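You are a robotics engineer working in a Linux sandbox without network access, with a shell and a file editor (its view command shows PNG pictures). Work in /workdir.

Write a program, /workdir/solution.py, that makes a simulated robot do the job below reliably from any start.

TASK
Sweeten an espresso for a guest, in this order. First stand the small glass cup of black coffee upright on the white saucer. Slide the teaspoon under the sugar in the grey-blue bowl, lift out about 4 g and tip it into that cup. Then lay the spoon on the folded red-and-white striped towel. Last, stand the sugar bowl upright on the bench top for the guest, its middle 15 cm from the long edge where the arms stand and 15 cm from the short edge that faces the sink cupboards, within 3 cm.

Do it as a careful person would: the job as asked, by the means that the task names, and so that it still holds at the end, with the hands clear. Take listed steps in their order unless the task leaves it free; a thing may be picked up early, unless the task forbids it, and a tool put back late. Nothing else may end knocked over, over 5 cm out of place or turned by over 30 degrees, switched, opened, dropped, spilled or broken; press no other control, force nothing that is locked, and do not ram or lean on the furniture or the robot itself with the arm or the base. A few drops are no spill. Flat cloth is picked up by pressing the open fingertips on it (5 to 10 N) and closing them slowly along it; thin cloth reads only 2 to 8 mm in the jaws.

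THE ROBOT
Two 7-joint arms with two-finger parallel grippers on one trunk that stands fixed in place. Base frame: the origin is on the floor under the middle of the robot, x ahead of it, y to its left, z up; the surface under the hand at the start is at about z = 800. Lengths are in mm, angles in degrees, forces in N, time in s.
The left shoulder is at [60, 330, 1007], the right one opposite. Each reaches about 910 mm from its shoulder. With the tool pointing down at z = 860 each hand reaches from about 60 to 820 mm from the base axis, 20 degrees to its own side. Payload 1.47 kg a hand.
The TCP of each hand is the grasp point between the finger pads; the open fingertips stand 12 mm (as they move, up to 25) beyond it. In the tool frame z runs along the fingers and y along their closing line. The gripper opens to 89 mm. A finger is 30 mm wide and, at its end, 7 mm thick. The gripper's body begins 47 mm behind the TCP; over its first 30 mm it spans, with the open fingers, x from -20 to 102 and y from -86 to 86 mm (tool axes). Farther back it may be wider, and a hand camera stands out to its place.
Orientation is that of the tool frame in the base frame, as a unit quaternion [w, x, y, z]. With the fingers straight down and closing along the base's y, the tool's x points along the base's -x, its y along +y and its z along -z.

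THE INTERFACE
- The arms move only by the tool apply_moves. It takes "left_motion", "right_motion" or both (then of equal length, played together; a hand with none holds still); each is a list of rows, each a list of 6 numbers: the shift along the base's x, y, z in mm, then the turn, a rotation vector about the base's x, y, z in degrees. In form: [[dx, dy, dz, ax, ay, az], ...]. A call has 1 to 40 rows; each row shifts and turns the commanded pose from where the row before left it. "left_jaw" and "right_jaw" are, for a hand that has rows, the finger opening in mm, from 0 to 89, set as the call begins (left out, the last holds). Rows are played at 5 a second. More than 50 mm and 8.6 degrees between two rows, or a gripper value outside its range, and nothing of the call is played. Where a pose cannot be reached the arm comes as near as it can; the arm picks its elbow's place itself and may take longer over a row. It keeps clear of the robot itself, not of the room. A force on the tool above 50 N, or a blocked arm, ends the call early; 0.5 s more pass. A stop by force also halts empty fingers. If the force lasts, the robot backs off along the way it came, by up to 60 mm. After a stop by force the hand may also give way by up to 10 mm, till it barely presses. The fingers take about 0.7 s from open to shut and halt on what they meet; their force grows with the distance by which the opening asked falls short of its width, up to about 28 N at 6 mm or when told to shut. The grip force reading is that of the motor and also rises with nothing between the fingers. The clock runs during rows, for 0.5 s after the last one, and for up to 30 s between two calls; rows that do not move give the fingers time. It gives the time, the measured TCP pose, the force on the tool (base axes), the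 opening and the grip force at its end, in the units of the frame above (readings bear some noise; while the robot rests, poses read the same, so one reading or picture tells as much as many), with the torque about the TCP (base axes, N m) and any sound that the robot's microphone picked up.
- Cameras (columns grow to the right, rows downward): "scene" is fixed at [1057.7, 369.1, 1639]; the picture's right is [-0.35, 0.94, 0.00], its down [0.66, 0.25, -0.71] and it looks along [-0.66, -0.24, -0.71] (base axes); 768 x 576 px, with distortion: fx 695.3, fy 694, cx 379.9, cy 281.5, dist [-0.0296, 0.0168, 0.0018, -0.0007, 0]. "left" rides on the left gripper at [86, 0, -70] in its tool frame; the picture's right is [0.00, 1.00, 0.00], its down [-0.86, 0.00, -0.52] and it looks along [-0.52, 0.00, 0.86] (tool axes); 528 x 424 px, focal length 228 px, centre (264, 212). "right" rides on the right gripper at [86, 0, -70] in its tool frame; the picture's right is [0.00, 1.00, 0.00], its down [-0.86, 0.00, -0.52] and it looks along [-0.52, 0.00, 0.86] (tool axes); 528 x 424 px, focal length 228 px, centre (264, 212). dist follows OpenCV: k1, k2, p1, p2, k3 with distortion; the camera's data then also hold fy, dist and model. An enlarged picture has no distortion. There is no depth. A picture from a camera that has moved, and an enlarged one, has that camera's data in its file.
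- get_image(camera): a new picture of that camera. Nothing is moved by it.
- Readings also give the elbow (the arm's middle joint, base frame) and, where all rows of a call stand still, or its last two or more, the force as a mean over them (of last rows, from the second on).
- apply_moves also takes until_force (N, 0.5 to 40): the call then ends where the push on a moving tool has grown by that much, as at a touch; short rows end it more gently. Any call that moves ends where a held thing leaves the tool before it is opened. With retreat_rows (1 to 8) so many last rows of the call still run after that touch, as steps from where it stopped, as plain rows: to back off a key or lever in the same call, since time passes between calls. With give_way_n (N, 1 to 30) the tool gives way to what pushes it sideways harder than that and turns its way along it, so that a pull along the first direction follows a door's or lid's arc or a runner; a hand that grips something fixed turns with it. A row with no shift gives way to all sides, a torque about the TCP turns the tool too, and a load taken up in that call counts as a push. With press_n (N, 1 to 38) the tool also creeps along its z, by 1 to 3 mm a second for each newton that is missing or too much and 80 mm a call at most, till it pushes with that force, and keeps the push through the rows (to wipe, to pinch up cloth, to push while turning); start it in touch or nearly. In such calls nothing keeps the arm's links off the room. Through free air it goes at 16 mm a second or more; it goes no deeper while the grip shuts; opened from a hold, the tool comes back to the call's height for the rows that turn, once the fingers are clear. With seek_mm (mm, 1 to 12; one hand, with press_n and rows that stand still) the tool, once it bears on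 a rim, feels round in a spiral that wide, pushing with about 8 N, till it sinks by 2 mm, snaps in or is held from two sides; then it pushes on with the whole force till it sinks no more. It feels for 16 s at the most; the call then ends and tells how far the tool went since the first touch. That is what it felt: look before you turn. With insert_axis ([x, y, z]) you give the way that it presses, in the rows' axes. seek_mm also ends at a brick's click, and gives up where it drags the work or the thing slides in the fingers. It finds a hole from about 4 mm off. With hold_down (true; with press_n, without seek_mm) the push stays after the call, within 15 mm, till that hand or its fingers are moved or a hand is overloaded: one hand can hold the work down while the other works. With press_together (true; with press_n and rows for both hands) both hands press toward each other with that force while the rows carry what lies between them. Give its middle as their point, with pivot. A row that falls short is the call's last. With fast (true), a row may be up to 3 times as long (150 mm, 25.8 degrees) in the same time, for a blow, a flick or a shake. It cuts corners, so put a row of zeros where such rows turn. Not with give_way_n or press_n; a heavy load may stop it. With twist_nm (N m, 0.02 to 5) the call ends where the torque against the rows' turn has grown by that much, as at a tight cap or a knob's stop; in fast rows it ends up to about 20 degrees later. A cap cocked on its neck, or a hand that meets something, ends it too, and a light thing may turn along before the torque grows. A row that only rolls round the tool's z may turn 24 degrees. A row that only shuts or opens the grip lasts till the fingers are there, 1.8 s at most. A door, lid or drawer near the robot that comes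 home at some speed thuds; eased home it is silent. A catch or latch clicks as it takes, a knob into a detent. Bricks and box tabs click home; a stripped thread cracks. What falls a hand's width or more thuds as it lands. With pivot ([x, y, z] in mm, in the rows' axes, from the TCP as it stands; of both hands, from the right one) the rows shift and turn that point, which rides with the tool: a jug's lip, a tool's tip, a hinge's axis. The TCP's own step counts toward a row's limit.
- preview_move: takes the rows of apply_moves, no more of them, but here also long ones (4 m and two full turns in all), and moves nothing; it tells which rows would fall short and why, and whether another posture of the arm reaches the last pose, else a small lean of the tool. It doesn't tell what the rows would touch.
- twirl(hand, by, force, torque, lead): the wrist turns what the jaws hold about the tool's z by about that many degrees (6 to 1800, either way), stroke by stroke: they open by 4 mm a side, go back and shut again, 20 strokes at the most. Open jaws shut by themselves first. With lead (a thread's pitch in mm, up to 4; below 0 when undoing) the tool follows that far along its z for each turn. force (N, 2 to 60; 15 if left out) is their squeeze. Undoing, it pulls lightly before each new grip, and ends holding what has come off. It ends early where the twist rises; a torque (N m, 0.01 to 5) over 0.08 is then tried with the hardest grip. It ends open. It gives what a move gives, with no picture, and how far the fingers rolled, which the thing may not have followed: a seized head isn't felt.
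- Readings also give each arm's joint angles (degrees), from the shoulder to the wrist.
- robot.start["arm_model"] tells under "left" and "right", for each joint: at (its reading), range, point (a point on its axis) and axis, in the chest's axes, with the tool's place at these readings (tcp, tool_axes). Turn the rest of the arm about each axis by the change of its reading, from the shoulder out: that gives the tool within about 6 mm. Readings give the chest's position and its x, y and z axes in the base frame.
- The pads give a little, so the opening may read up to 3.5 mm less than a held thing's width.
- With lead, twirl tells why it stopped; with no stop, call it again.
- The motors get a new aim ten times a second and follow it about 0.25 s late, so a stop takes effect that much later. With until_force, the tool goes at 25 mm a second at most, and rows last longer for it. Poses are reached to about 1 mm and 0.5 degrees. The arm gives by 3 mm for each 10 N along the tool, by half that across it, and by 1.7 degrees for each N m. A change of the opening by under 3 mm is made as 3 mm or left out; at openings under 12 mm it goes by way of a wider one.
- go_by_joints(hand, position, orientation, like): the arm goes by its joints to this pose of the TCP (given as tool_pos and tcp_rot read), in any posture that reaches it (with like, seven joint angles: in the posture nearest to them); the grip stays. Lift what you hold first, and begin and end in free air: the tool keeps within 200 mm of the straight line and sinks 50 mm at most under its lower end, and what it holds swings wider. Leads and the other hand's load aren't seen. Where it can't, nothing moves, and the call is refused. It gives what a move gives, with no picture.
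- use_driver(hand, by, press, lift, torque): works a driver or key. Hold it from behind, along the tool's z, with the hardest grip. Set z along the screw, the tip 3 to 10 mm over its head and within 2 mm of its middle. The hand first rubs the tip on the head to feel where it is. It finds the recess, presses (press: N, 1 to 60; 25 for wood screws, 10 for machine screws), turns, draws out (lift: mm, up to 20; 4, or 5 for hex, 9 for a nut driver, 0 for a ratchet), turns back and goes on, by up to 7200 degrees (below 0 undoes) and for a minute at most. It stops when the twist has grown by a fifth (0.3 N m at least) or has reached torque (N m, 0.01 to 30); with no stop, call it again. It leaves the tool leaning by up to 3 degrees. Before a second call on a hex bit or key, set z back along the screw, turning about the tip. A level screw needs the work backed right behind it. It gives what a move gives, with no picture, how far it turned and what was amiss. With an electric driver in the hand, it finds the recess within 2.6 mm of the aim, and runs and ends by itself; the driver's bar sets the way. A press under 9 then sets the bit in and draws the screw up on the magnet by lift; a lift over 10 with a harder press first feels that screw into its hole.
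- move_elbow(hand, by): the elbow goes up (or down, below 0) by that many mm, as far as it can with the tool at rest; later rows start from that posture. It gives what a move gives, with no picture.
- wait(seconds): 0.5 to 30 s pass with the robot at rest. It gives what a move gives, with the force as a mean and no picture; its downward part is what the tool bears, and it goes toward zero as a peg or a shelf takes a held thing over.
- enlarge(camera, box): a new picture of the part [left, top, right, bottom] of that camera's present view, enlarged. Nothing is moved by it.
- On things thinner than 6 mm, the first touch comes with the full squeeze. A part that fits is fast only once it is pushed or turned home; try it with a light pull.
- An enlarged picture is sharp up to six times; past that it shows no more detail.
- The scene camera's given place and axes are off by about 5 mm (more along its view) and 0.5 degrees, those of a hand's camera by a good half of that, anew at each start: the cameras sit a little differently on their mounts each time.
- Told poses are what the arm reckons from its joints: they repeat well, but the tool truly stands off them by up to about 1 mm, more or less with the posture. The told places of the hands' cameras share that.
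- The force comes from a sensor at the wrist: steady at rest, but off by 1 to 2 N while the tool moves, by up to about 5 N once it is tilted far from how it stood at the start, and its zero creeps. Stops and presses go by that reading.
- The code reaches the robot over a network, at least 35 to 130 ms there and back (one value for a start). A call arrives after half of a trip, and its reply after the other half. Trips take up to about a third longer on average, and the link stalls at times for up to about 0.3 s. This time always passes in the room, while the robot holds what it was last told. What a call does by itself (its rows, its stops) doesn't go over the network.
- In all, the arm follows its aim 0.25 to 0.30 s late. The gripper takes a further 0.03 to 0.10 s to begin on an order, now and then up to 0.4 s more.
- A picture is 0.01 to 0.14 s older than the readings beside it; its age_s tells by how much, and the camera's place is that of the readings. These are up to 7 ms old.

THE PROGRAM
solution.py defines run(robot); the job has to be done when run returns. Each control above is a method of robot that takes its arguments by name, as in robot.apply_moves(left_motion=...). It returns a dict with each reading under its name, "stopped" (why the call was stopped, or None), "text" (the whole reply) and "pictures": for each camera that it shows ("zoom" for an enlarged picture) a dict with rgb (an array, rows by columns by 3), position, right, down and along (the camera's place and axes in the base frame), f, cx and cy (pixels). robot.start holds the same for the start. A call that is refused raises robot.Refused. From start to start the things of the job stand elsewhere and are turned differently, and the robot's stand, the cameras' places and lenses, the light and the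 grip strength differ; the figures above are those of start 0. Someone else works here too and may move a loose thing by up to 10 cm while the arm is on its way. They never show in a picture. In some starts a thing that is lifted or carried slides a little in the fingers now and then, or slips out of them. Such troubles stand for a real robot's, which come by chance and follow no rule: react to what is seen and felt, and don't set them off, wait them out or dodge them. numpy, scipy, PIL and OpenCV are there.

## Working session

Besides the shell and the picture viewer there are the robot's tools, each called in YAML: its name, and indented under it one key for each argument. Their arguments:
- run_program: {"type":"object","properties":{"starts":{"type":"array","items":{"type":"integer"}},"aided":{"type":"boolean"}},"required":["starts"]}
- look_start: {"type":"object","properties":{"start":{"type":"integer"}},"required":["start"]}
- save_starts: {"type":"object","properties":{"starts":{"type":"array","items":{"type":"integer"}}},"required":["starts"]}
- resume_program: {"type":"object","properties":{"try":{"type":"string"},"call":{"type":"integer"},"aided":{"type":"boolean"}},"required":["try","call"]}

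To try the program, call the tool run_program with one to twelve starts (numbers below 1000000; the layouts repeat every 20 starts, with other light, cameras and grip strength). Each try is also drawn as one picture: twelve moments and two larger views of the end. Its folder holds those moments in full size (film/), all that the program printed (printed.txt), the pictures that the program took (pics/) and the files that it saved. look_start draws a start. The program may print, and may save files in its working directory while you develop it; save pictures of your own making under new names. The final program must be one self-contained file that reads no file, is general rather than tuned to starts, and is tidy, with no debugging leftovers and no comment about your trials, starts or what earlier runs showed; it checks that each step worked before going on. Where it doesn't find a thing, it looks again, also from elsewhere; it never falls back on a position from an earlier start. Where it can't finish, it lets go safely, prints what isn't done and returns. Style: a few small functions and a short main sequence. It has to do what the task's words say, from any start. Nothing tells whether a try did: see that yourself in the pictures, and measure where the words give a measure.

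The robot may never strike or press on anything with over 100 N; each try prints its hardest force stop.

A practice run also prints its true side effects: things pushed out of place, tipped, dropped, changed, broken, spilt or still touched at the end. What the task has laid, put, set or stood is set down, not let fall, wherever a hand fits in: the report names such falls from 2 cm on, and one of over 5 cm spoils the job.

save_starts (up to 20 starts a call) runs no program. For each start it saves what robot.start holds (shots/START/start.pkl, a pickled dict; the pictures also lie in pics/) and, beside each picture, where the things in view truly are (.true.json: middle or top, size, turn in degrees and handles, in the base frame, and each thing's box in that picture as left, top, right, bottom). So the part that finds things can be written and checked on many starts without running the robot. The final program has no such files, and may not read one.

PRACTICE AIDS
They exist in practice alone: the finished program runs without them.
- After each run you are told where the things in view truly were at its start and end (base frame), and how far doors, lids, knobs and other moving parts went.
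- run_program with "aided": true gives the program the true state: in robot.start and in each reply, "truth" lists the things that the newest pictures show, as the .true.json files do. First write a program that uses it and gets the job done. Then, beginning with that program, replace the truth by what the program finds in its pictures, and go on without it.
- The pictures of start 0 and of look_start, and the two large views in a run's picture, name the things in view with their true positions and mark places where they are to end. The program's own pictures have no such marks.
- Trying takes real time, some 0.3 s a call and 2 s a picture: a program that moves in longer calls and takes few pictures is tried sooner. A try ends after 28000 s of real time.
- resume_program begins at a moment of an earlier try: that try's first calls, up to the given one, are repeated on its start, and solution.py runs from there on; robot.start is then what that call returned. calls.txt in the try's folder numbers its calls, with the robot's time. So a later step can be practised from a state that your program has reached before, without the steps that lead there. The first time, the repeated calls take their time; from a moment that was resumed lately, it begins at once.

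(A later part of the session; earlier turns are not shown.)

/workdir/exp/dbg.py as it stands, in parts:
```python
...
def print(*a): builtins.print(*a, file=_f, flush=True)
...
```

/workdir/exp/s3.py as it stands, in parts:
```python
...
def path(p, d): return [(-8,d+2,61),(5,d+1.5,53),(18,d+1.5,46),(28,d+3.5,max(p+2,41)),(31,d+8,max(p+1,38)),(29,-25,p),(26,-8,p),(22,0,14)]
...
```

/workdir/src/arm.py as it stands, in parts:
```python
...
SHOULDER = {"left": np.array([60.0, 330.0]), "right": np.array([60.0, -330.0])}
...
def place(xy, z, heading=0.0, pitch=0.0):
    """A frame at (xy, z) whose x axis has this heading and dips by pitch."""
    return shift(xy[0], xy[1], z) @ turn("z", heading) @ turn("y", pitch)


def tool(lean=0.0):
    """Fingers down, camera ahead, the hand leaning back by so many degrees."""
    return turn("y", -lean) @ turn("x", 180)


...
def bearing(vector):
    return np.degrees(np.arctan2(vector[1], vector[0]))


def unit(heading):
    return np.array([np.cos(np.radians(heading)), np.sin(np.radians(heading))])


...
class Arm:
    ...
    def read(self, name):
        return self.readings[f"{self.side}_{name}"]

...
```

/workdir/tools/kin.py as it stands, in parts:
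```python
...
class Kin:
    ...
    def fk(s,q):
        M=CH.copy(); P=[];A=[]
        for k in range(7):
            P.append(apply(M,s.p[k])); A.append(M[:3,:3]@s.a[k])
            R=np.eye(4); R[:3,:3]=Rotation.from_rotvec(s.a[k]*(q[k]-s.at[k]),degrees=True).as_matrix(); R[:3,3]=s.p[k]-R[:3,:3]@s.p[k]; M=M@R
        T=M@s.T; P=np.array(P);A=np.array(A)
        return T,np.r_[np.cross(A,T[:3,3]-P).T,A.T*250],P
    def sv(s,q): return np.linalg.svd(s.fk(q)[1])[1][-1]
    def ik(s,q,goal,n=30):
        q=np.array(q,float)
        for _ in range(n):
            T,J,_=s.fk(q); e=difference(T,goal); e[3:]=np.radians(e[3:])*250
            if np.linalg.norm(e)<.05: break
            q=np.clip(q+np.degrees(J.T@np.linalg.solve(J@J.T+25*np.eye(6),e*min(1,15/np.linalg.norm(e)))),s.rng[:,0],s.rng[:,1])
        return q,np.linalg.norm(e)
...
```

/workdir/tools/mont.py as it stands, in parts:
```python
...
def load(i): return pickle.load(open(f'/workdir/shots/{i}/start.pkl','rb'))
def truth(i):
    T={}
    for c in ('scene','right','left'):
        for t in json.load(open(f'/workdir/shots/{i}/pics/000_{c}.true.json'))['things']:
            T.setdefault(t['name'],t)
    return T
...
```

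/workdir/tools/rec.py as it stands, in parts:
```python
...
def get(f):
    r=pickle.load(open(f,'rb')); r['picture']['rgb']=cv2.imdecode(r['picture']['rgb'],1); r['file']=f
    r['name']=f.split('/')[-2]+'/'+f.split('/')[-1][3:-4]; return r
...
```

```bash
cd /workdir && cat src/job.py
```

```text
# ---------------------------------------------------------------- the job

CUP_GRIP = shift(-3, 0, 58) @ tool(35)
PICK_GRIP = shift(0, 0, 25.5) @ tool()
SCOOP_GRIP = shift(-52, 0, 1.5) @ tool(65) @ shift(z=-10)
RIM_GRIP = shift(0, -44, 54) @ tool()
TIP = shift(70, 0, 10)


class Job:
    def __init__(self, robot):
        readings = dict(robot.start)
        self.left, self.right = Arm(robot, "left", readings), Arm(robot, "right", readings)
        self.goal = self.cup = self.bowl = self.spoon = None


def look_from(arm, xy, lean=31.0, heading=None, z=1150.0):
    """Takes the hand's camera to a place over the bench; at a lean of 31 degrees it looks straight down."""
    heading = arm.outward(xy, 165) if heading is None else heading
    arm.swing(place(xy, z, heading) @ tool(lean) @ np.linalg.inv(CAMERA))


def search(arm, thing, see, views):
    for view in views:
        look_from(arm, *view)
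        found = see(arm)
        if found is not None:
            return found
    raise Trouble(f"the {thing} was not found")


def come_down(arm, thing, see, target, grasp, heights, **options):
    """Closes in on a thing, looking at every height, and starts over if it has been moved."""
    level = 0
    for _ in range(5 * len(heights)):
        pose = shift(z=heights[level]) @ grasp(target)
        if level == 0:
            arm.swing(pose, **options)
        else:
            arm.move(pose, speed=80)
        seen = see(arm, target)
        if seen is not None and within(grasp(target), grasp(seen), *((30, 25) if level == 0 else (6, 10))):
            level += 1
        elif seen is not None or level > 0:
            arm.rise(heights[0] - heights[level], speed=80)
            level = 0
        else:
            break
        target = target if seen is None else seen
        if level == len(heights):
            return target
    raise Trouble(f"the {thing} was lost from sight")


def survey(job):
    views = [((600, -290), 0, 0), ((520, -380), 10, 40), ((640, -200), 0, 0, 1220)]
    job.goal = search(job.right, "corner of the bench", see_corner, views) + 150


def cup_grasp(cup):
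    """Leans the hand away from the machines, with its closing line clear of the handle."""
    ahead = bearing(cup[:2, 3] - SHOULDER["left"])
    handle = wrap(2 * (bearing(cup[:2, 0]) - ahead)) / 2
    return place(cup[:2, 3], cup[2, 3], ahead + handle - np.clip(handle, -32, 32)) @ CUP_GRIP


def seat_cup(job):
    arm = job.left
    views = [((560, 290),), ((620, 140),), ((560, 470),), ((440, 200),)]
    saucer = search(arm, "saucer", see_saucer, views)
    cup = search(arm, "cup", see_cup, views)
    come_down(arm, "cup", see_cup, cup, cup_grasp, (130, 55, 0), jaw=82)
    arm.take("cup", 51, 59)
    arm.rise(32, speed=40)

    def over(xy):
        return place(xy, BENCH + 6, arm.outward(xy, 140)) @ CUP_GRIP

    come_down(arm, "saucer", see_saucer, saucer, over, (26, 14), speed=80, spin=25)
    if not arm.lower(22, force=4):
        raise Trouble("the cup did not meet the saucer")
    arm.release(82)
    arm.rise(110, speed=100)
    cup, saucer = see_cup(arm, place(arm.pose[:2, 3], BENCH + 6)), see_saucer(arm, arm.pose[:2, 3])
    if cup is None or saucer is None or np.linalg.norm(cup[:2, 3] - saucer) > 10:
        raise Trouble("the cup does not stand in the middle of the saucer")
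    job.cup = cup[:2, 3]


def pick_spoon(job):
    arm = job.right
    views = [((470, -290),), ((620, -150),), ((420, -120),)]
    spoon = search(arm, "spoon", see_spoon, views)
    spoon = come_down(arm, "spoon", see_spoon, spoon, lambda spoon: spoon @ PICK_GRIP, (120, 40, 5), jaw=22)
    arm.follow([shift(z=-5) @ spoon @ PICK_GRIP], speed=10, until_force=3)
    arm.rise(0.5)
    arm.take("spoon", 4.5, 9)
    arm.rise(25, speed=60)


def meeting(job):
    """Where the spoon changes hands: low over the place that is kept free for the bowl."""
    return place(job.goal, BENCH + 60, -90, 25)


def hand_over(job):
    left, right, meet = job.left, job.right, meeting(job)
    right.swing(place(job.goal, BENCH + 30, -90) @ PICK_GRIP, speed=100)
    right.move(meet @ PICK_GRIP)
    left.swing(shift(0, 130, 130) @ meet @ SCOOP_GRIP, jaw=24)
    left.move(meet @ SCOOP_GRIP @ shift(z=-60))
    left.move(meet @ SCOOP_GRIP, speed=40)
    left.take("spoon", 6, 11)
    right.release(24)
    right.move(right.aim @ shift(z=-40), shift(0, -100, 100) @ right.aim @ shift(z=-40))
    job.spoon = np.linalg.inv(SCOOP_GRIP)
    check_spoon(job)


def check_spoon(job):
    """Measures how the spoon sits in the left hand."""
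    held = see_held_spoon(job.left, job.spoon)
    if held is None:
        raise Trouble("the spoon is not seen in the left hand")
    job.spoon = held


def spoon_at(job, frame, ahead, height, pitch, aside=0.0, roll=0.0):
    """The left hand's pose that has the spoon's tip at a place in a vessel's frame."""
    tip = frame @ place((ahead, aside), height, 0, pitch) @ turn("x", roll)
    return tip @ np.linalg.inv(job.spoon @ TIP)


def scoop(job, rim, lift_pitch):
    """Feels for the bowl's bottom, slides the spoon along it and lifts it out at a pitch that limits the heap."""
    arm = job.left
    arm.move(*[spoon_at(job, rim, *step) for step in ((-14, 5, 60), (-18, -12, 64), (-12, -38, 63))], speed=50, spin=25)
    if not arm.lower(24, force=1.2, speed=4):
        raise Trouble("the spoon did not reach the bottom of the bowl")
    bottom = (arm.pose @ job.spoon @ TIP)[2, 3] - rim[2, 3]
    log('bottom', bottom)
    way = [(-8, bottom + 2, 61), (5, bottom + 1.5, 53), (18, bottom + 1.5, 46), (28, bottom + 3.5, 41),
           (31, bottom + 8, max(lift_pitch, 38)), (29, -25, lift_pitch), (26, -8, lift_pitch), (22, -2, 14)]
    arm.move(*[spoon_at(job, rim, *step) for step in way], speed=20, spin=15)


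def fill_spoon(job):
    left, right = job.left, job.right
    left.rise(50, speed=60)
    left.move(spoon_at(job, place(job.bowl, BOWL_RIM, -90), -20, 60, 35), speed=100, spin=25)
    lift_pitch = 37.0
    for attempt in range(6):
        bowl = see_bowl(left, place(job.bowl, BOWL_RIM - 58))
        if bowl is None:
            raise Trouble("the sugar bowl was lost from sight")
        job.bowl = bowl[:2, 3]
        rim = place(job.bowl, BOWL_RIM, -90)
        eye = place(job.bowl - (192, 0), BOWL_RIM + 73, 180) @ tool(-12) @ np.linalg.inv(CAMERA)
        if attempt == 0:
            right.swing(shift(0, -170, 80) @ eye, jaw=89)
        right.move(eye)
        scoop(job, rim, lift_pitch)
        left.move(spoon_at(job, rim, 22, -4, 12, aside=-10, roll=-15), speed=20, spin=15, rest=2)
        grams = see_grams(right, left.pose @ job.spoon)
        log('grams', grams, 'pitch', lift_pitch)
        if abs(grams - 4) < 0.55 + 0.12 * attempt:
            left.move(spoon_at(job, rim, 20, 5, 10), spoon_at(job, rim, 20, 35, 0), speed=30, spin=15)
            right.move(shift(0, -170, 80) @ eye)
            return
        lift_pitch = np.clip(lift_pitch + np.clip(2 * (grams - 4), -3, 3), 30, 41)
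        left.move(*[spoon_at(job, rim, *step) for step in ((8, -10, 30), (0, -20, 70), (-20, 30, 60), (-20, 60, 35))], speed=40, spin=25)
        check_spoon(job)
    raise Trouble("no spoonful came near enough to 4 g")


def pour(job):
    arm = job.left
    for _ in range(4):
        mouth = place(job.cup, BENCH + 82, arm.outward(job.cup, 344))
        arm.move(spoon_at(job, mouth, 14, 65, 0), speed=70, spin=15)
        check_spoon(job)
        cup = see_cup(arm, place(job.cup, BENCH + 6))
        if cup is None:
            raise Trouble("the cup was lost from sight")
        moved, job.cup = np.linalg.norm(cup[:2, 3] - job.cup), cup[:2, 3]
        if moved < 10:
            break
    mouth[:2, 3] = job.cup
    way = [(14, 20, 0), (12, 9, 15), (9, -1, 30), (7, -9, 45), (5, -13, 60), (2, -13, 82)]
    arm.move(*[spoon_at(job, mouth, *step) for step in way], speed=30, spin=15, rest=3)
    arm.move(spoon_at(job, mouth, 2, 20, 70), spoon_at(job, mouth, 0, 65, 30), speed=60, spin=30)
    if see_sugar_left(arm, job.spoon):
        raise Trouble("sugar is left on the spoon")


def sweeten(job):
    if not job.left.holding:
        job.bowl = search(job.right, "sugar bowl", see_bowl, BOWL_VIEWS)[:2, 3]
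        pick_spoon(job)
        hand_over(job)
    fill_spoon(job)
    pour(job)


def hand_back(job):
    left, right, meet = job.left, job.right, meeting(job)
    left.move(shift(z=110) @ meet @ np.linalg.inv(job.spoon), speed=120, spin=25)
    left.move(meet @ np.linalg.inv(job.spoon), speed=80)
    check_spoon(job)
    left.move(meet @ np.linalg.inv(job.spoon))
    grasp = meet @ shift(z=-3) @ PICK_GRIP
    right.swing(shift(0, -100, 100) @ grasp @ shift(z=-40), jaw=24)
    right.move(grasp @ shift(z=-40))
    right.move(grasp, speed=40)
    right.take("spoon", 4.5, 9)
    left.release(24)
    left.move(left.aim @ shift(z=-60), shift(0, 130, 130) @ left.aim)
    look_from(left, (450, 330))


def lay_spoon(job):
    arm = job.right
    towel = search(arm, "towel", see_towel, [((620, -140),), ((560, -320),), ((560, 0),)])
    if job.left.holding:
        hand_back(job)
    else:
        pick_spoon(job)
    heading = bearing(towel - SHOULDER["right"])
    arm.swing(place(arm.aim[:2, 3], BENCH + 65, heading) @ PICK_GRIP, speed=100)
    come_down(arm, "towel", see_towel, towel, lambda xy: place(xy, BENCH + 17, heading) @ PICK_GRIP, (48,), speed=100)
    arm.rise(-34, speed=60)
    if not arm.lower(25, force=3):
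        raise Trouble("the spoon did not meet the towel")
    arm.release(22)
    laid = arm.pose @ np.linalg.inv(PICK_GRIP)
    arm.rise(90, speed=80)
    spoon, towel = see_spoon(arm, place(laid[:2, 3], BENCH + 16, heading)), see_towel(arm, laid[:2, 3])
    if spoon is None or towel is None or np.linalg.norm(spoon[:2, 3] - towel) > 45:
        raise Trouble("the spoon does not lie on the towel")


BOWL_VIEWS = [((450, -130),), ((470, -290),), ((560, 0),)]


def serve_bowl(job):
    arm = job.right
    bowl = search(arm, "sugar bowl", see_bowl, BOWL_VIEWS)

    def pinch(bowl):
        return place(bowl[:2, 3], bowl[2, 3], 90) @ RIM_GRIP

    come_down(arm, "sugar bowl", see_bowl, bowl, pinch, (110, 40, 0), jaw=30)
    arm.take("sugar bowl", 4, 11)
    arm.rise(15, speed=40)
    goal = pinch(place(job.goal, BENCH))
    arm.move(shift(z=arm.aim[2, 3] - goal[2, 3]) @ goal, shift(z=15) @ goal, speed=80)
    if not arm.lower(25, force=5):
        raise Trouble("the sugar bowl did not meet the bench")
    arm.release(30)
    arm.rise(110, speed=80)
    bowl = see_bowl(arm, place(job.goal, BENCH))
    if bowl is None or np.linalg.norm(bowl[:2, 3] - job.goal) > 15:
        raise Trouble("the sugar bowl does not stand in its place")


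def run(robot):
    job = Job(robot)
    for step in (survey, seat_cup, sweeten, lay_spoon, serve_bowl):
        for attempt in range(3):
            try:
                log('STEP', step.__name__)
                step(job)
                break
            except Trouble as trouble:
                log('TROUBLE', trouble)
                print(trouble)
                for arm in job.left, job.right:
                    if not arm.holding:
                        arm.release(40)
                        arm.follow([shift(z=max(0, 1000 - arm.aim[2, 3])) @ arm.aim])
        else:
            return
```

```bash
cd /workdir && cat src/debug.py src/aided.py src/benchpour.py tools/kin.py tools/rec.py tools/core.py
```

```text
import pickle as _pk
np.set_printoptions(precision=1, suppress=True, linewidth=200)
_f = open('log.txt', 'w')
def log(*a): print(*a, file=_f, flush=True)
ALL = {}
def T(rd):
    t = rd.get('truth')
    if t is not None:
        t = t['things'] if isinstance(t, dict) else t
        ALL.update({x['name']: x for x in t})
    return ALL
_play = Arm.play
def _logged(a, rows, jaw=None, **o):
    s = _play(a, rows, jaw, **o); T(a.readings); p = a.pose
    log('  ', a.readings['t'], a.side[0], p[:3, 3].round(0), 'h', round(heading_of(p)), 'F', a.read('force'), 'w', a.read('width'), np.round(a.read('joint angles')).astype(int), 'ez', round(a.read('elbow')[2]), s and s[:80] or '')
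    return s
Arm.play = _logged
_n = [0]
def record(arm, tag, picture, **extra):
    p = dict(picture); p['rgb'] = cv2.imencode('.png', p['rgb'])[1]
    _n[0] += 1
    _pk.dump(dict(tag=tag, side=arm.side, picture=p, pose=arm.pose, width=arm.read('width'), holding=arm.holding, truth=dict(ALL), t=arm.readings['t'], **extra), open(f'rec{_n[0]:03d}_{tag}.pkl', 'wb'))

BOWL_RIM = 912.0
def _look(arm, tag, point, radius, near):
    if near is None or tag in ('towel',):
        r = arm.robot.get_image(camera=arm.side); T(r); record(arm, tag, r['pictures'][arm.side], near=near)
    if radius: record(arm, tag + 'Z', arm.close_up(point(), radius), near=near)
def _t(name): return ALL[name]
def see_corner(arm):
    T(arm.robot.start); _look(arm, 'corner', None, 0, None); return np.array(_t('sugar box')['centre'][:2]) + [-120, -380]
def _cup():
    t = _t('small glass cup'); return place(np.array(t['centre'][:2]) - 13 * unit(t['yaw']), t['foot_top_z'][0], t['yaw'])
def see_cup(arm, near=None):
    _look(arm, 'cup', lambda: apply(_cup() if near is None else near, [0, 0, 60]), 62, near); return _cup()
def see_saucer(arm, near=None):
    _look(arm, 'saucer', lambda: np.r_[_t('saucer')['centre'][:2] if near is None else near, 820], 105, near); return np.array(_t('saucer')['centre'][:2])
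def _bowl():
    t = _t('sugar bowl'); return place(t['centre'], t['foot_top_z'][0])
def see_bowl(arm, near=None):
    _look(arm, 'bowl', lambda: apply(_bowl() if near is None else near, [0, 0, 58]), 75, near); return _bowl()
def _spoon():
    t = _t('teaspoon'); return place(t['centre'], BENCH if t['foot_top_z'][0] < 808 else 816, t['yaw'])
def see_spoon(arm, near=None):
    _look(arm, 'spoon', lambda: apply(_spoon() if near is None else near, [10, 0, 8]), 95, near); return _spoon()
def see_towel(arm, near=None):
    _look(arm, 'towel', None, 0, near); return np.array(_t('folded tea towel')['centre'][:2])
def see_held_spoon(arm, held):
    record(arm, 'held', arm.close_up(apply(arm.pose @ held, [42, 0, 10]), 30), held=held)
    t = _t('teaspoon'); c = apply(np.linalg.inv(arm.pose), t['centre']); log('held centre', c, 'tilt', t['tilt'])
    c = apply(SCOOP_GRIP, c); pitch = -np.degrees((c[2] - 7) / 52)
    return np.linalg.inv(SCOOP_GRIP) @ shift(-52 + c[0]) @ turn('y', pitch) @ shift(52) if abs(pitch) > 2 else np.linalg.inv(SCOOP_GRIP)
def see_grams(arm, spoon):
    record(arm, 'grams', arm.close_up(apply(spoon, [47, 0, 12]), 28), spoon=spoon); return 4.0
def see_sugar_left(arm, held):
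    record(arm, 'left', arm.close_up(apply(arm.pose @ held, [42, 0, 10]), 30), held=held); return False

_seat = seat_cup
def seat_cup(job):
    _seat(job)
_run = run
def run(robot):
    global ORIGIN
    T(robot.start); ORIGIN = None
    _run(robot)
_see_cup = see_cup
def see_cup(arm, near=None):
    global ORIGIN
    c = _see_cup(arm, near)
    if ORIGIN is None and c is not None: ORIGIN = c[:2, 3].copy()
    return c
def pour(job):
    arm = job.left
    mouth = place(job.cup, BENCH + 82, arm.outward(job.cup, 344))
    arm.move(spoon_at(job, mouth, 14, 65, 0), speed=70, spin=15)
    check_spoon(job); see_cup(arm, place(job.cup, BENCH + 6))
    o = ORIGIN + (-10, 0); h = arm.outward(o, 344)
    to = lambda x, y, z, p: spoon_at(job, place(o + (x, y), BENCH, h), 0, z, p)
    arm.move(to(0, -70, 140, 0), to(0, -70, 70, 25), to(0, -70, 32, 36), speed=80, spin=20)
    arm.move(to(0, 70, 32, 48), to(-25, 70, 32, 50), to(-25, -70, 32, 62), to(-25, -20, 32, 80), speed=60, spin=15)
    arm.rise(120)
    look_from(arm, o - (135, 0), 22, 0, 1120)
    for y in (-50, 50): record(arm, 'count', arm.close_up(np.r_[o + (-12, y), BENCH], 62), o=o, y=y)
    see_sugar_left(arm, job.spoon)
    arm.move(spoon_at(job, mouth, 0, 65, 30))
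_scoop = scoop
def scoop(job, rim, p):
    p = np.random.default_rng(int(job.left.readings['t'] * 10)).uniform(34, 41); log('lift pitch', p); _scoop(job, rim, p)
import sys, pickle, numpy as np
sys.path.insert(0,'/workdir/src')
from arm import *
np.set_printoptions(precision=1,suppress=True,linewidth=200)
S=pickle.load(open('/workdir/shots/0/start.pkl','rb')); AM=S['arm_model']
CH=shift(0,0,1007)
class Kin:
    def __init__(s,side):
        m=AM[side]; s.side=side; J=m['joints']
        s.at=np.array([j['at'] for j in J]); s.rng=np.array([j['range'] for j in J],float)
        s.p=np.array([j['point'] for j in J],float); s.a=np.array([j['axis'] for j in J],float); s.a/=np.linalg.norm(s.a,axis=1)[:,None]
        s.T=shift(*m['tcp']); s.T[:3,:3]=np.array(m['tool_axes']).T
    def fk(s,q):
        M=CH.copy(); P=[];A=[]
        for k in range(7):
            P.append(apply(M,s.p[k])); A.append(M[:3,:3]@s.a[k])
            R=np.eye(4); R[:3,:3]=Rotation.from_rotvec(s.a[k]*(q[k]-s.at[k]),degrees=True).as_matrix(); R[:3,3]=s.p[k]-R[:3,:3]@s.p[k]; M=M@R
        T=M@s.T; P=np.array(P);A=np.array(A)
        return T,np.r_[np.cross(A,T[:3,3]-P).T,A.T*250],P
    def sv(s,q): return np.linalg.svd(s.fk(q)[1])[1][-1]
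    def ik(s,q,goal,n=30):
        q=np.array(q,float)
        for _ in range(n):
            T,J,_=s.fk(q); e=difference(T,goal); e[3:]=np.radians(e[3:])*250
            if np.linalg.norm(e)<.05: break
            q=np.clip(q+np.degrees(J.T@np.linalg.solve(J@J.T+25*np.eye(6),e*min(1,15/np.linalg.norm(e)))),s.rng[:,0],s.rng[:,1])
        return q,np.linalg.norm(e)
if __name__=='__main__':
    print(list(AM['left'].keys()))
    K=Kin('left'); print(K.rng.T, K.fk(K.at)[0][:3,3], S['left_tool_pos'])
    for tag,q in [('BAD',[15,-3,16,152,18,-4,-14]),('BAD',[15,-1,7,149,3,-3,-3]),('BAD?',[-92,16,117,153,22,2,-49]),('ok',[1,14,-8,130,-1,1,4]),('ok',[2,11,-9,130,-2,5,5]),('ok',[38,-5,-18,167,6,-18,-5]),('ok',[17,-18,4,166,16,-2,-12]),('ok',[49,-1,-10,116,6,68,-42]),('ok',[14,37,-1,99,-4,9,6]),('ok',[15,35,42,108,14,15,-56]),('ok',[17,-24,-14,139,0,34,-11]),('ok',[-39,-16,19,149,43,66,-133])]:
        print(tag,q,round(K.sv(q),1),K.fk(q)[0][:3,3])
import sys, glob, pickle, cv2, numpy as np
sys.path.insert(0,'/workdir/tools')
from mont import mont
def get(f):
    r=pickle.load(open(f,'rb')); r['picture']['rgb']=cv2.imdecode(r['picture']['rgb'],1); r['file']=f
    r['name']=f.split('/')[-2]+'/'+f.split('/')[-1][3:-4]; return r
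def recs(tag,runs='*'): 
    for f in sorted(glob.glob(f'/workdir/runs/{runs}/rec*_{tag}.pkl')): yield get(f)
def label(im,s,sc=1):
    im=cv2.resize(im,None,fx=sc,fy=sc,interpolation=cv2.INTER_AREA) if sc!=1 else im.copy()
    cv2.putText(im,s,(3,12),0,0.4,(0,0,0),3); cv2.putText(im,s,(3,12),0,0.4,(255,255,0),1); return im
if __name__=='__main__':
    mont([label(r['picture']['rgb'],r['name'],float(sys.argv[4])) for r in recs(sys.argv[2],sys.argv[1])],int(sys.argv[3]),'rec')
import cv2
import numpy as np
from scipy.spatial.transform import Rotation

BENCH = 800.0
SHOULDER = {"left": np.array([60.0, 330.0]), "right": np.array([60.0, -330.0])}


class Trouble(Exception):
    """A step that could not be completed."""


def shift(x=0.0, y=0.0, z=0.0):
    pose = np.eye(4)
    pose[:3, 3] = x, y, z
    return pose


def turn(axis, degrees):
    pose = np.eye(4)
    pose[:3, :3] = Rotation.from_euler(axis, degrees, degrees=True).as_matrix()
    return pose


def place(xy, z, heading=0.0, pitch=0.0):
    """A frame at (xy, z) whose x axis has this heading and dips by pitch."""
    return shift(xy[0], xy[1], z) @ turn("z", heading) @ turn("y", pitch)


def tool(lean=0.0):
    """Fingers down, camera ahead, the hand leaning back by so many degrees."""
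    return turn("y", -lean) @ turn("x", 180)


def apply(pose, points):
    return np.asarray(points, float) @ pose[:3, :3].T + pose[:3, 3]


def wrap(degrees):
    return (degrees + 180) % 360 - 180


def bearing(vector):
    return np.degrees(np.arctan2(vector[1], vector[0]))


def unit(heading):
    return np.array([np.cos(np.radians(heading)), np.sin(np.radians(heading))])


def heading_of(pose):
    """Heading of a tool pose: where its camera side faces, from its closing line."""
    return wrap(bearing(pose[:2, 1]) + 90)


def difference(start, end):
    spin = Rotation.from_matrix(end[:3, :3] @ start[:3, :3].T).as_rotvec(degrees=True)
    return np.r_[end[:3, 3] - start[:3, 3], spin]


def advance(pose, step):
    out = pose.copy()
    out[:3, 3] += step[:3]
    out[:3, :3] = Rotation.from_rotvec(step[3:], degrees=True).as_matrix() @ pose[:3, :3]
    return out


class Arm:
    def __init__(self, robot, side, readings):
        self.robot, self.side, self.readings = robot, side, readings
        self.aim = self.pose

    def read(self, name):
        return self.readings[f"{self.side}_{name}"]

    @property
    def pose(self):
        w, x, y, z = self.read("tcp_rot")
        pose = shift(*self.read("tool_pos"))
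        pose[:3, :3] = Rotation.from_quat([x, y, z, w]).as_matrix()
        return pose

    def play(self, rows, jaw=None, **options):
        """Plays rows; returns why they were stopped, or None."""
        if jaw is not None:
            options[f"{self.side}_jaw"] = float(jaw)
        for first in range(0, len(rows), 40):
            options[f"{self.side}_motion"] = np.asarray(rows[first:first + 40], float).tolist()
            reply = self.robot.apply_moves(**options)
            self.readings.update(reply)
            if reply["stopped"]:
                return reply["stopped"]
        return None

    def move(self, *poses, speed=200.0, spin=40.0, rest=0, **options):
        """Goes through the poses at mm/s and degrees/s; returns why it stopped, or None."""
        rows, at = [], self.aim
        for pose in poses:
            step = difference(at, pose)
            seconds = max(np.linalg.norm(step[:3]) / speed, np.linalg.norm(step[3:]) / spin)
            count = max(1, int(np.ceil(5 * seconds - 0.05)))
            rows += [step / count] * count
            at = pose
        stopped = self.play(rows + [np.zeros(6)] * rest, **options)
        error = difference(at, self.pose)
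        near = np.linalg.norm(error[:3]) < 2.5 and np.linalg.norm(error[3:]) < 1.5
        self.aim = advance(at, 0.4 * error) if near and not stopped else self.pose
        return stopped

    def grip(self, opening):
        self.play([np.zeros(6)] * 2, jaw=opening)
        return self.read("width")

    def swing(self, goal, **options):
        """Goes to a pose far off, turning the way round that the wrist's last joint allows."""
        start, shoulder = self.aim, SHOULDER[self.side]
        reach = [bearing(pose[:2, 3] - shoulder) for pose in (start, goal)]
        joint = self.read("joint angles")[6] * (1 if self.side == "left" else -1)
        wound = joint + wrap(heading_of(start) - reach[0] - joint)
        sweep = wrap(heading_of(goal) - reach[1]) + reach[1] - wound - reach[0]
        rest = difference(start, turn("z", -sweep) @ goal)
        way = []
        for part in np.linspace(0, 1, int(abs(sweep) / 30) + 2)[1:]:
            pose = turn("z", sweep * part) @ advance(start, rest * part)
            pose[:3, 3] = start[:3, 3] + part * (goal[:3, 3] - start[:3, 3])
            way.append(pose)
        return self.move(*way, **options)

    def picture(self):
        return self.robot.get_image(camera=self.side)["pictures"][self.side]


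def project(picture, points):
    """Pixel places of base-frame points."""
    ray = np.asarray(points, float) - picture["position"]
    depth = np.maximum(ray @ picture["along"], 1.0)
    x, y = ray @ picture["right"] / depth, ray @ picture["down"] / depth
    if picture.get("dist") is not None:
        k1, k2, p1, p2, k3 = picture["dist"]
        r = np.minimum(x * x + y * y, 1.5)
        gain = 1 + r * (k1 + r * (k2 + r * k3))
        x, y = x * gain + 2 * p1 * x * y + p2 * (r + 2 * x * x), y * gain + p1 * (r + 2 * y * y) + 2 * p2 * x * y
    return np.stack([picture["cx"] + picture["f"] * x, picture["cy"] + picture.get("fy", picture["f"]) * y], -1)


def enlarge(robot, camera, picture, point, radius):
    """A close-up of what lies within radius of a point in the camera's present view."""
    size = np.array(picture["rgb"].shape[1::-1], float)
    half = picture["f"] * radius / max((np.asarray(point) - picture["position"]) @ picture["along"], 1.0)
    half = np.minimum(max(half / size[1], 1 / 12), 0.5) * size
    middle = np.clip(project(picture, point), half, size - half)
    box = np.r_[middle - half, middle + half]
    return robot.enlarge(camera=camera, box=[int(round(v)) for v in box])["pictures"]["zoom"]
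```

```bash
cd /workdir && python - <<'E'
import re
s=open('tools/kin.py').read()
s=s.replace("""m=AM[side]; s.side=side; J=m['joints']
        s.at=np.array([j['at'] for j in J]); s.rng=np.array([j['range'] for j in J],float)
        s.p=np.array([j['point'] for j in J],float); s.a=np.array([j['axis'] for j in J],float);""","""m=AM[side]; s.side=side
        s.at=np.array(m['at']); s.rng=np.array(m['range'],float)
        s.p=np.array(m['point'],float); s.a=np.array(m['axis'],float);""")
open('tools/kin.py','w').write(s)
E
python tools/kin.py; python - <<'E'
import pickle,numpy as np
S=pickle.load(open('/workdir/shots/0/start.pkl','rb'))
print(S['arm_model']['left'])
E
cat tools/mont.py; ls runs; grep -n "STEP seat_cup" -A22 runs/017_start101/log.txt | head -40
```

```text
['at', 'range', 'point', 'axis', 'slides', 'tcp', 'tool_axes']
[[-175. -116. -175.   -3. -175.  -95. -175.]
 [ 175.  118.  175.  181.  175.  178.  175.]] [ 498.9  384.1 1062.2] [499.0, 383.9, 1062.2]
BAD [15, -3, 16, 152, 18, -4, -14] 9.6 [486.8 109.1 887.3]
BAD [15, -1, 7, 149, 3, -3, -3] 9.1 [523.8 147.7 892.9]
BAD? [-92, 16, 117, 153, 22, 2, -49] 38.1 [476.  124.3 892.5]
ok [1, 14, -8, 130, -1, 1, 4] 32.1 [645.5 402.  889.9]
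ok [2, 11, -9, 130, -2, 5, 5] 33.6 [640.2 400.5 906.5]
ok [38, -5, -18, 167, 6, -18, -5] 21.6 [450.2 199.2 844.4]
ok [17, -18, 4, 166, 16, -2, -12] 35.4 [447.5 210.3 889. ]
ok [49, -1, -10, 116, 6, 68, -42] 110.7 [399.5  27.9 976.9]
ok [14, 37, -1, 99, -4, 9, 6] 71.9 [756.5 165.5 858.3]
ok [15, 35, 42, 108, 14, 15, -56] 79.9 [ 436.7 -219.8  884.5]
ok [17, -24, -14, 139, 0, 34, -11] 96.4 [ 523.6  299.7 1043.9]
ok [-39, -16, 19, 149, 43, 66, -133] 127.3 [382.8 320.7 890.6]
{'at': [-86.75, -23.84, 66.41, 108.3, 21.94, 82.33, 154.62], 'range': [[-175.0, 175.0], [-116.0, 118.0], [-175.0, 175.0], [-3.0, 181.0], [-175.0, 175.0], [-95.0, 178.0], [-175.0, 175.0]], 'point': [[60.0, 330.0, 0.0], [60.0, 330.0, 0.0], [53.3, 211.8, 268.0], [102.4, 228.2, 276.5], [430.2, 351.5, 302.0], [430.2, 351.5, 302.0], [498.9, 384.0, 205.0]], 'axis': [[0.0, 0.0, -1.0], [-0.9984, 0.0567, 0.0], [0.0229, 0.4036, -0.9147], [-0.352, 0.8596, 0.3704], [-0.8956, -0.4244, 0.1336], [-0.4282, 0.9037, 0.0002], [0.0002, -0.0002, 1.0]], 'slides': [False, False, False, False, False, False, False], 'tcp': [498.9, 384.1, 55.2], 'tool_axes': [[-1.0, 0.0005, 0.0002], [0.0005, 1.0, 0.0002], [-0.0002, 0.0002, -1.0]]}
import pickle, numpy as np, cv2, json, sys
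def load(i): return pickle.load(open(f'/workdir/shots/{i}/start.pkl','rb'))
def truth(i):
    T={}
    for c in ('scene','right','left'):
        for t in json.load(open(f'/workdir/shots/{i}/pics/000_{c}.true.json'))['things']:
            T.setdefault(t['name'],t)
    return T
def mont(ims,cols,name):
    h=max(i.shape[0] for i in ims); w=max(i.shape[1] for i in ims)
    rows=(len(ims)+cols-1)//cols
    M=np.zeros((rows*h,cols*w,3),np.uint8)
    for k,im in enumerate(ims):
        if im.ndim==2: im=np.dstack([im]*3)
        M[k//cols*h:k//cols*h+im.shape[0],k%cols*w:k%cols*w+im.shape[1]]=im
    cv2.imwrite(f'/workdir/view/{name}.png',M[...,::-1])
if __name__=='__main__':
    for b in range(0,20,4):
        mont([load(i)['pictures']['scene']['rgb'] for i in range(b,b+4)],2,f'scene{b}')
    for i in range(20):
        T=truth(i); s=load(i)
        print(i,s['left_tool_pos'],s['right_tool_pos'],s['left_tcp_rot'],s['right_tcp_rot'],s['pictures']['scene']['position'], s['chest position'])
        for n in ['small glass cup','saucer','teaspoon','sugar bowl','folded tea towel','sugar box','coffee bench front']:
            t=T.get(n)
            if t: print('   ',n,t.get('centre',t.get('top')),t['size'],t['yaw'],t.get('foot_top_z'),t.get('handles',''))
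002_start0
003_start3
004_start16
005_start16
006_start1
006_start6
006_start8
007_start6
007_start8
008_start13
008_start5
008_start6
008_start8
009_start6
009_start8
010_start9
011_start9
012_start9
013_start9
014_start9
015_start9
016_start9
017_start100
017_start101
017_start102
017_start103
017_start104
017_start105
018_start100
019_start100
3:STEP seat_cup
4-   10.9 l [ 523.  300. 1047.] h -14 F [-0.1, -0.1, 0.3] w 88.9 [ 12 -24  -9 139   5  34 -15] ez 1296 
5-   12.0 l [ 523.  300. 1047.] h -14 F [-0.5, 0.4, 0.2] w 88.9 [ 11 -24  -9 139   4  34 -14] ez 1296 
6-   14.0 l [642. 407. 988.] h 10 F [0.0, -0.2, -0.2] w 81.9 [  3   3 -10 125  -4  17   6] ez 1297 
7-   15.7 l [643. 406. 913.] h 10 F [-0.1, -0.1, 0.0] w 81.9 [  2  11  -9 130  -2   5   5] ez 1285 
8-   17.3 l [642. 405. 858.] h 10 F [0.0, -0.2, 0.0] w 81.9 [  0  18  -7 131   0  -4   4] ez 1270 
9-   18.8 l [642. 405. 858.] h 10 F [-0.2, 0.1, 0.0] w 55.8 [  0  18  -7 131   0  -4   4] ez 1270 
10-   20.2 l [643. 406. 890.] h 10 F [-0.1, -0.1, -1.4] w 55.8 [  1  14  -8 130  -1   1   4] ez 1280 
11-   25.2 l [489. 109. 890.] h -27 F [1.4, 6.1, -1.6] w 55.8 [ 15  -3  16 152  18  -4 -14] ez 1302 
12-   26.3 l [488.  95. 878.] h -29 F [0.1, -3.7, -1.1] w 55.8 [ 16   0  16 151  18  -7 -14] ez 1300 
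13-TROUBLE the left hand did not get where it was sent
14-   27.7 r [ 514. -290. 1079.] h 0 F [-0.4, 0.2, 0.3] w 39.8 [ 44  -6 -37 104  -3  81   8] ez 1303 
15-   28.5 r [ 514. -290. 1079.] h 0 F [0.2, 0.5, -0.4] w 39.8 [ 44  -6 -37 104  -3  81   8] ez 1303 
16:STEP seat_cup
17-   30.5 l [ 524.  302. 1046.] h -14 F [0.3, -0.1, -0.8] w 55.8 [  2 -23   0 138  10  35 -19] ez 1297 
18-   31.7 l [ 523.  299. 1046.] h -14 F [0.1, 0.2, -1.3] w 55.8 [  2 -24   0 139  11  34 -19] ez 1296 
19-   33.4 l [ 522.  298. 1172.] h -4 F [0.2, 0.2, -0.1] w 81.5 [ -3 -28   5 124   4  49  -3] ez 1291 
20-   34.3 l [ 522.  298. 1172.] h -4 F [-0.2, 0.0, -0.1] w 81.5 [ -3 -28   5 124   4  49  -3] ez 1291 
21-   36.1 l [451. 205. 972.] h -18 F [-0.2, -0.1, -0.1] w 81.9 [ 10 -32   9 160  12  16  -9] ez 1283 
22-   37.8 l [451. 206. 896.] h -18 F [-0.1, 0.0, 0.0] w 81.5 [ 17 -18   4 166  16  -2 -12] ez 1301 
23-   39.4 l [450. 205. 841.] h -18 F [-0.1, 0.0, -0.2] w 81.5 [ 38  -5 -18 167   6 -18  -5] ez 1303 
24-   41.9 l [451. 205. 971.] h -18 F [-0.2, 0.1, -0.6] w 81.5 [  8 -32  12 160  16  17 -12] ez 1283 
25-   42.9 l [467. 207. 982.] h -34 F [0.1, 0.5, 0.4] w 81.5 [ 22 -29  -7 155  21  22 -37] ez 1289 
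26-   44.6 l [467. 207. 906.] h -34 F [-0.2, 0.1, 0.1] w 81.5 [ 38 -18 -19 159  36   6 -51] ez 1301 
27-   46.1 l [466. 207. 851.] h -34 F [-0.4, 0.4, 0.1] w 81.9 [ 92 -18 -69 158  55 -10 -72] ez 1291 
28-   47.5 l [466. 207. 853.] h -34 F [-0.3, 0.4, 2.7] w 80.0 [ 90 -18 -67 158  55 -10 -72] ez 1292 
29-TROUBLE the left hand did not get the cup
30-   48.5 r [ 514. -290. 1079.] h 0 F [0.0, 0.3, -0.5] w 39.8 [ 44  -6 -37 104  -3  81   8] ez 1303 
31-   49.3 r [ 514. -290. 1079.] h 0 F [-0.3, 0.4, -0.4] w 39.8 [ 44  -6 -37 104  -3  81   8] ez 1303 
32:STEP seat_cup
33-   51.5 l [ 523.  299. 1046.] h -14 F [-0.1, -0.2, -1.0] w 79.2 [  4 -23  -2 139  10  35 -19] ez 1297 
34-   52.5 l [ 523.  299. 1046.] h -14 F [-0.1, -0.1, -1.1] w 79.2 [  4 -23  -2 139  10  35 -19] ez 1297 
35-   54.2 l [ 524.  305. 1171.] h -18 F [0.1, 0.0, -0.4] w 81.5 [  5 -26  -5 123  10  51 -22] ez 1293 
36-   55.2 l [ 524.  305. 1171.] h -18 F [0.0, 0.0, -0.2] w 81.5 [  5 -26  -5 123  10  50 -22] ez 1293 
37-   57.4 l [362. 155. 962.] h -30 F [-0.1, 0.5, -0.2] w 81.5 [ 21 -49  13 171  21  24 -13] ez 1237 
38-   59.1 l [363. 155. 888.] h -30 F [-0.2, 0.1, 0.1] w 81.5 [ 28 -33  10 177  25   1 -16] ez 1282 
39-   61.2 l [362. 155. 833.] h -30 F [-0.1, 0.4, 0.0] w 81.9 [ 50 -13 -14 178  18 -21 -13] ez 1304 
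40-   63.8 l [362. 155. 963.] h -30 F [-0.3, 0.0, -0.2] w 81.9 [ 20 -49  15 170  24  24 -16] ez 1237 
41-   65.0 l [370. 152. 963.] h -53 F [-0.1, 0.3, 0.2] w 81.9 [ 32 -44  -8 166  23  28 -46] ez 1255 
42-   66.7 l [370. 152. 888.] h -53 F [-0.3, 0.0, 0.3] w 81.9 [ 46 -32 -20 172  33   8 -57] ez 1282 
```

```bash
cd /workdir && python - <<'E'
import sys; sys.path.insert(0,'tools'); sys.path.insert(0,'src')
from mont import *
from arm import *
for i in range(20):
    t=truth(i)
    if isinstance(t,list): t={x['name']:x for x in t}
    c=t['small glass cup']; ax=np.array(c['centre'][:2])-13*unit(c['yaw']); s=np.array(t['saucer']['centre'][:2])
    sp=t['teaspoon']; tw=t.get('folded tea towel',{'centre':[0,0],'yaw':0}); b=t['sugar bowl']
    print(i,'cup',ax.round(),'r',round(np.linalg.norm(ax-SHOULDER['left'])),'az',round(bearing(ax-SHOULDER['left'])),'handle',round(c['yaw']),'| saucer',s.round(),'r',round(np.linalg.norm(s-SHOULDER['left'])),'az',round(bearing(s-SHOULDER['left'])),'| bowl',np.round(b['centre'][:2]),'spoon',np.round(sp['centre'][:2]),round(sp['yaw']),'towel',np.round(tw['centre'][:2]),round(tw['yaw']))
print([ (k,v['centre'],v['size']) for k,v in t.items()])
E
```

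```text
0 cup [578. 483.] r 540 az 16 handle 179 | saucer [457. 331.] r 397 az 0 | bowl [400. -50.] spoon [ 334. -188.] -165 towel [604. -31.] -61
1 cup [645. 406.] r 590 az 7 handle 42 | saucer [492. 102.] r 488 az -28 | bowl [ 450. -100.] spoon [ 419. -369.] 37 towel [ 653. -144.] 61
2 cup [759. 161.] r 719 az -14 handle 20 | saucer [475. 120.] r 465 az -27 | bowl [ 500. -100.] spoon [ 591. -328.] -25 towel [ 720. -138.] 177
3 cup [752. 416.] r 697 az 7 handle 67 | saucer [519. 310.] r 459 az -2 | bowl [ 500. -100.] spoon [ 577. -353.] 29 towel [ 718. -115.] 29
4 cup [603. 342.] r 543 az 1 handle 23 | saucer [408. 219.] r 365 az -18 | bowl [ 450. -100.] spoon [ 435. -428.] 114 towel [673.  42.] 29
5 cup [637. 439.] r 587 az 11 handle -84 | saucer [526. 150.] r 500 az -21 | bowl [450. -50.] spoon [ 442. -181.] -164 towel [ 660. -259.] 24
6 cup [686. 206.] r 638 az -11 handle -161 | saucer [504. 395.] r 449 az 8 | bowl [450. -50.] spoon [ 445. -350.] -55 towel [ 665. -143.] 9
7 cup [712. 476.] r 668 az 13 handle -160 | saucer [433. 385.] r 377 az 8 | bowl [450. -50.] spoon [ 412. -246.] 156 towel [647. -90.] 5
8 cup [688. 280.] r 630 az -5 handle 164 | saucer [455. 337.] r 395 az 1 | bowl [450. -50.] spoon [ 584. -365.] 42 towel [ 646. -136.] 149
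9 cup [730. 225.] r 678 az -9 handle -173 | saucer [384. 318.] r 324 az -2 | bowl [400. -50.] spoon [ 407. -302.] 172 towel [619. -71.] -84
10 cup [668. 304.] r 609 az -2 handle 130 | saucer [360. 441.] r 320 az 20 | bowl [400.   0.] spoon [ 396. -306.] -3 towel [602. -39.] -108
11 cup [789. 290.] r 730 az -3 handle -167 | saucer [537. 363.] r 478 az 4 | bowl [ 500. -100.] spoon [ 404. -266.] 92 towel [ 690. -117.] -110
12 cup [645. 445.] r 596 az 11 handle -1 | saucer [438. 326.] r 378 az -1 | bowl [450.   0.] spoon [ 563. -222.] 120 towel [645.   2.] -134
13 cup [735. 230.] r 682 az -8 handle 155 | saucer [458. 378.] r 401 az 7 | bowl [450. -50.] spoon [ 483. -184.] 173 towel [642. -27.] 170
14 cup [619. 296.] r 560 az -3 handle 68 | saucer [358. 201.] r 325 az -23 | bowl [400.   0.] spoon [ 348. -300.] -94 towel [600. -51.] -93
15 cup [703. 418.] r 649 az 8 handle -76 | saucer [458. 176.] r 427 az -21 | bowl [500. -50.] spoon [ 436. -234.] 111 towel [ 676. -100.] 92
16 cup [696. 428.] r 643 az 9 handle -139 | saucer [508. 304.] r 449 az -3 | bowl [ 500. -100.] spoon [ 525. -318.] 104 towel [ 709. -118.] -137
17 cup [654. 167.] r 616 az -15 handle -2 | saucer [432. 170.] r 405 az -23 | bowl [ 400. -100.] spoon [ 336. -412.] -1 towel [ 610. -170.] 8
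18 cup [619. 300.] r 560 az -3 handle 66 | saucer [392. 178.] r 365 az -25 | bowl [ 450. -100.] spoon [ 525. -306.] 75 towel [ 676. -310.] 178
19 cup [608. 428.] r 556 az 10 handle -116 | saucer [443. 208.] r 402 az -18 | bowl [450. -50.] spoon [ 581. -218.] -42 towel [675.  -8.] 26Traceback (most recent call last):
  File "<stdin>", line 10, in <module>
KeyError: 'centre'
```

```bash
cd /workdir && cat >> tools/kin.py <<'E'
E
python - <<'E'
s=open('/workdir/tools/kin.py').read()
s=s.replace("if __name__=='__main__':","""    def high(s,q,goal,n=6):
        for _ in range(n):
            q,e=s.ik(q,goal); T,J,P=s.fk(q); N=np.linalg.svd(J)[2][-1]
            g=(s.fk(q+N*.5)[2][3,2]-P[3,2])/.5
            if abs(g)<.02: break
            q=q+N*np.clip(g*4,-3,3)
        return s.ik(q,goal)
if __name__=='__main__':""")
open('/workdir/tools/kin.py','w').write(s)
E
cat > exp/svmap.py <<'E'
import sys; sys.path.insert(0,'/workdir/tools')
from kin import *
K=Kin('left')
for lean in (22,28,35,45):
  for dev in (0,-20,-30,-45):
    out=[]
    for z in (860,900,990):
        q=np.array([0,40,0,90,0,20,0.]); row=[]
        for r in range(740,379,-20):
            g=place(SHOULDER['left']+(r,0),z,dev)@tool(lean); q,e=K.high(q,g,10); row.append(K.sv(q) if e<1 else -1)
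        out.append(row)
    print(lean,dev,np.min(out,0).round().astype(int))
print(list(range(740,379,-20)))
E
time python exp/svmap.py
```

```text
22 0 [62 73 80 87 90 83 77 70 64 58 53 48 44 41 40 40 43 48 55]
22 -20 [58 69 78 84 90 86 81 75 69 64 59 55 52 50 49 49 51 53 57]
22 -30 [53 65 74 81 87 89 85 80 76 71 67 64 61 59 58 58 59 61 63]
22 -45 [37 54 66 75 82 88 93 91 88 84 81 78 76 74 73 73 74 75 77]
28 0 [77 84 86 79 72 65 58 52 45 39 33 28 23 19 18 20 25 32 41]
28 -20 [72 80 86 81 75 69 63 58 52 48 43 40 38 37 37 38 39 41 42]
28 -30 [67 76 83 84 80 75 71 66 62 58 55 52 51 50 50 50 51 52 53]
28 -45 [54 66 75 82 87 87 85 82 79 77 74 72 71 70 69 70 70 71 73]
35 0 [80 74 67 61 55 48 42 35 29 23 18 14 11  8  8 13 18 24 31]
35 -20 [83 77 70 63 57 51 45 40 36 33 31 30 31 32 34 36 38 38 38]
35 -30 [78 81 75 70 65 60 56 53 50 49 47 47 47 47 48 49 50 50 50]
35 -45 [66 75 81 83 82 80 78 76 74 73 71 70 70 70 70 71 71 72 73]
45 0 [60 55 49 42 36 30 24 19 16 16 19 23 23 24 26 29 32 36 40]
45 -20 [71 64 56 49 43 37 30 25 24 28 32 36 41 45 44 35 28 21 18]
45 -30 [77 68 59 51 47 46 47 48 50 51 53 54 55 56 57 58 58 58 57]
45 -45 [75 79 77 76 76 76 76 76 76 77 77 77 78 78 79 79 80 80 80]
[740, 720, 700, 680, 660, 640, 620, 600, 580, 560, 540, 520, 500, 480, 460, 440, 420, 400, 380]
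real	0m3.263s
user	0m3.365s
sys	0m0.076s
```

```bash
cd /workdir && python - <<'E'
import sys; sys.path.insert(0,'tools'); sys.path.insert(0,'src')
from mont import *
for i in (1,2):
    t=truth(i)
    for k,v in t.items(): print(i,k,v.get('centre'),v.get('top'),v['size'],v['yaw'],v.get('foot_top_z'))
import collections
C=collections.Counter(k for i in range(20) for k in truth(i)); print(C)
E
python tools/rec.py '016*' '*' 7 0.42; ls runs/016_start9
```

```text
1 small glass cup [655.0, 415.0, 838.0] None [82.0, 56.0, 76.0] 42.0 [800.0, 876.0]
1 saucer [492.0, 102.0, 810.0] None [150.0, 148.0, 20.0] -170.0 [800.0, 820.0]
1 teaspoon [419.0, -369.0, 807.0] None [140.0, 29.0, 14.0] 37.0 [800.0, 814.0]
1 sugar bowl [450.0, -100.0, 883.0] None [96.0, 94.0, 58.0] -90.0 [854.0, 912.0]
1 folded tea towel [653.0, -144.0, 808.0] None [158.0, 164.0, 17.0] 61.0 [799.0, 817.0]
1 coffee bench front None [470.0, 470.0, 800.0] [1800.0, 250.0] -90.0 None
1 sugar box [450.0, -100.0, 827.0] None [170.0, 112.0, 54.0] -90.0 [800.0, 854.0]
2 small glass cup [771.0, 165.0, 838.0] None [82.0, 56.0, 76.0] 20.0 [800.0, 876.0]
2 saucer [475.0, 120.0, 810.0] None [150.0, 148.0, 20.0] 160.0 [800.0, 820.0]
2 teaspoon [591.0, -328.0, 807.0] None [140.0, 29.0, 14.0] -25.0 [800.0, 814.0]
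2 sugar bowl [500.0, -100.0, 883.0] None [96.0, 94.0, 58.0] -90.0 [854.0, 912.0]
2 folded tea towel [720.0, -138.0, 808.0] None [158.0, 164.0, 17.0] 177.0 [799.0, 817.0]
2 coffee bench front None [520.0, 470.0, 800.0] [1800.0, 250.0] -90.0 None
2 sugar box [500.0, -100.0, 827.0] None [170.0, 112.0, 54.0] -90.0 [800.0, 854.0]
calls.txt
film
film.png
log.txt
pics
printed.txt
rec001_corner.pkl
rec002_saucer.pkl
rec003_saucerZ.pkl
rec004_cup.pkl
rec005_cupZ.pkl
rec006_cupZ.pkl
rec007_cupZ.pkl
rec008_cupZ.pkl
rec009_saucerZ.pkl
rec010_saucerZ.pkl
rec011_cupZ.pkl
rec012_saucerZ.pkl
rec013_bowl.pkl
rec014_bowlZ.pkl
rec015_spoon.pkl
rec016_spoonZ.pkl
rec017_spoonZ.pkl
rec018_spoonZ.pkl
rec019_spoonZ.pkl
rec020_held.pkl
rec021_bowlZ.pkl
rec022_grams.pkl
rec023_held.pkl
rec024_cupZ.pkl
rec025_left.pkl
rec026_towel.pkl
rec027_held.pkl
rec028_towel.pkl
rec029_spoonZ.pkl
rec030_towel.pkl
rec031_bowl.pkl
rec032_bowlZ.pkl
rec033_bowlZ.pkl
rec034_bowlZ.pkl
rec035_bowlZ.pkl
rec036_bowlZ.pkl
solution.pyTraceback (most recent call last):
  File "<stdin>", line 5, in <module>
KeyError: 'size'
```

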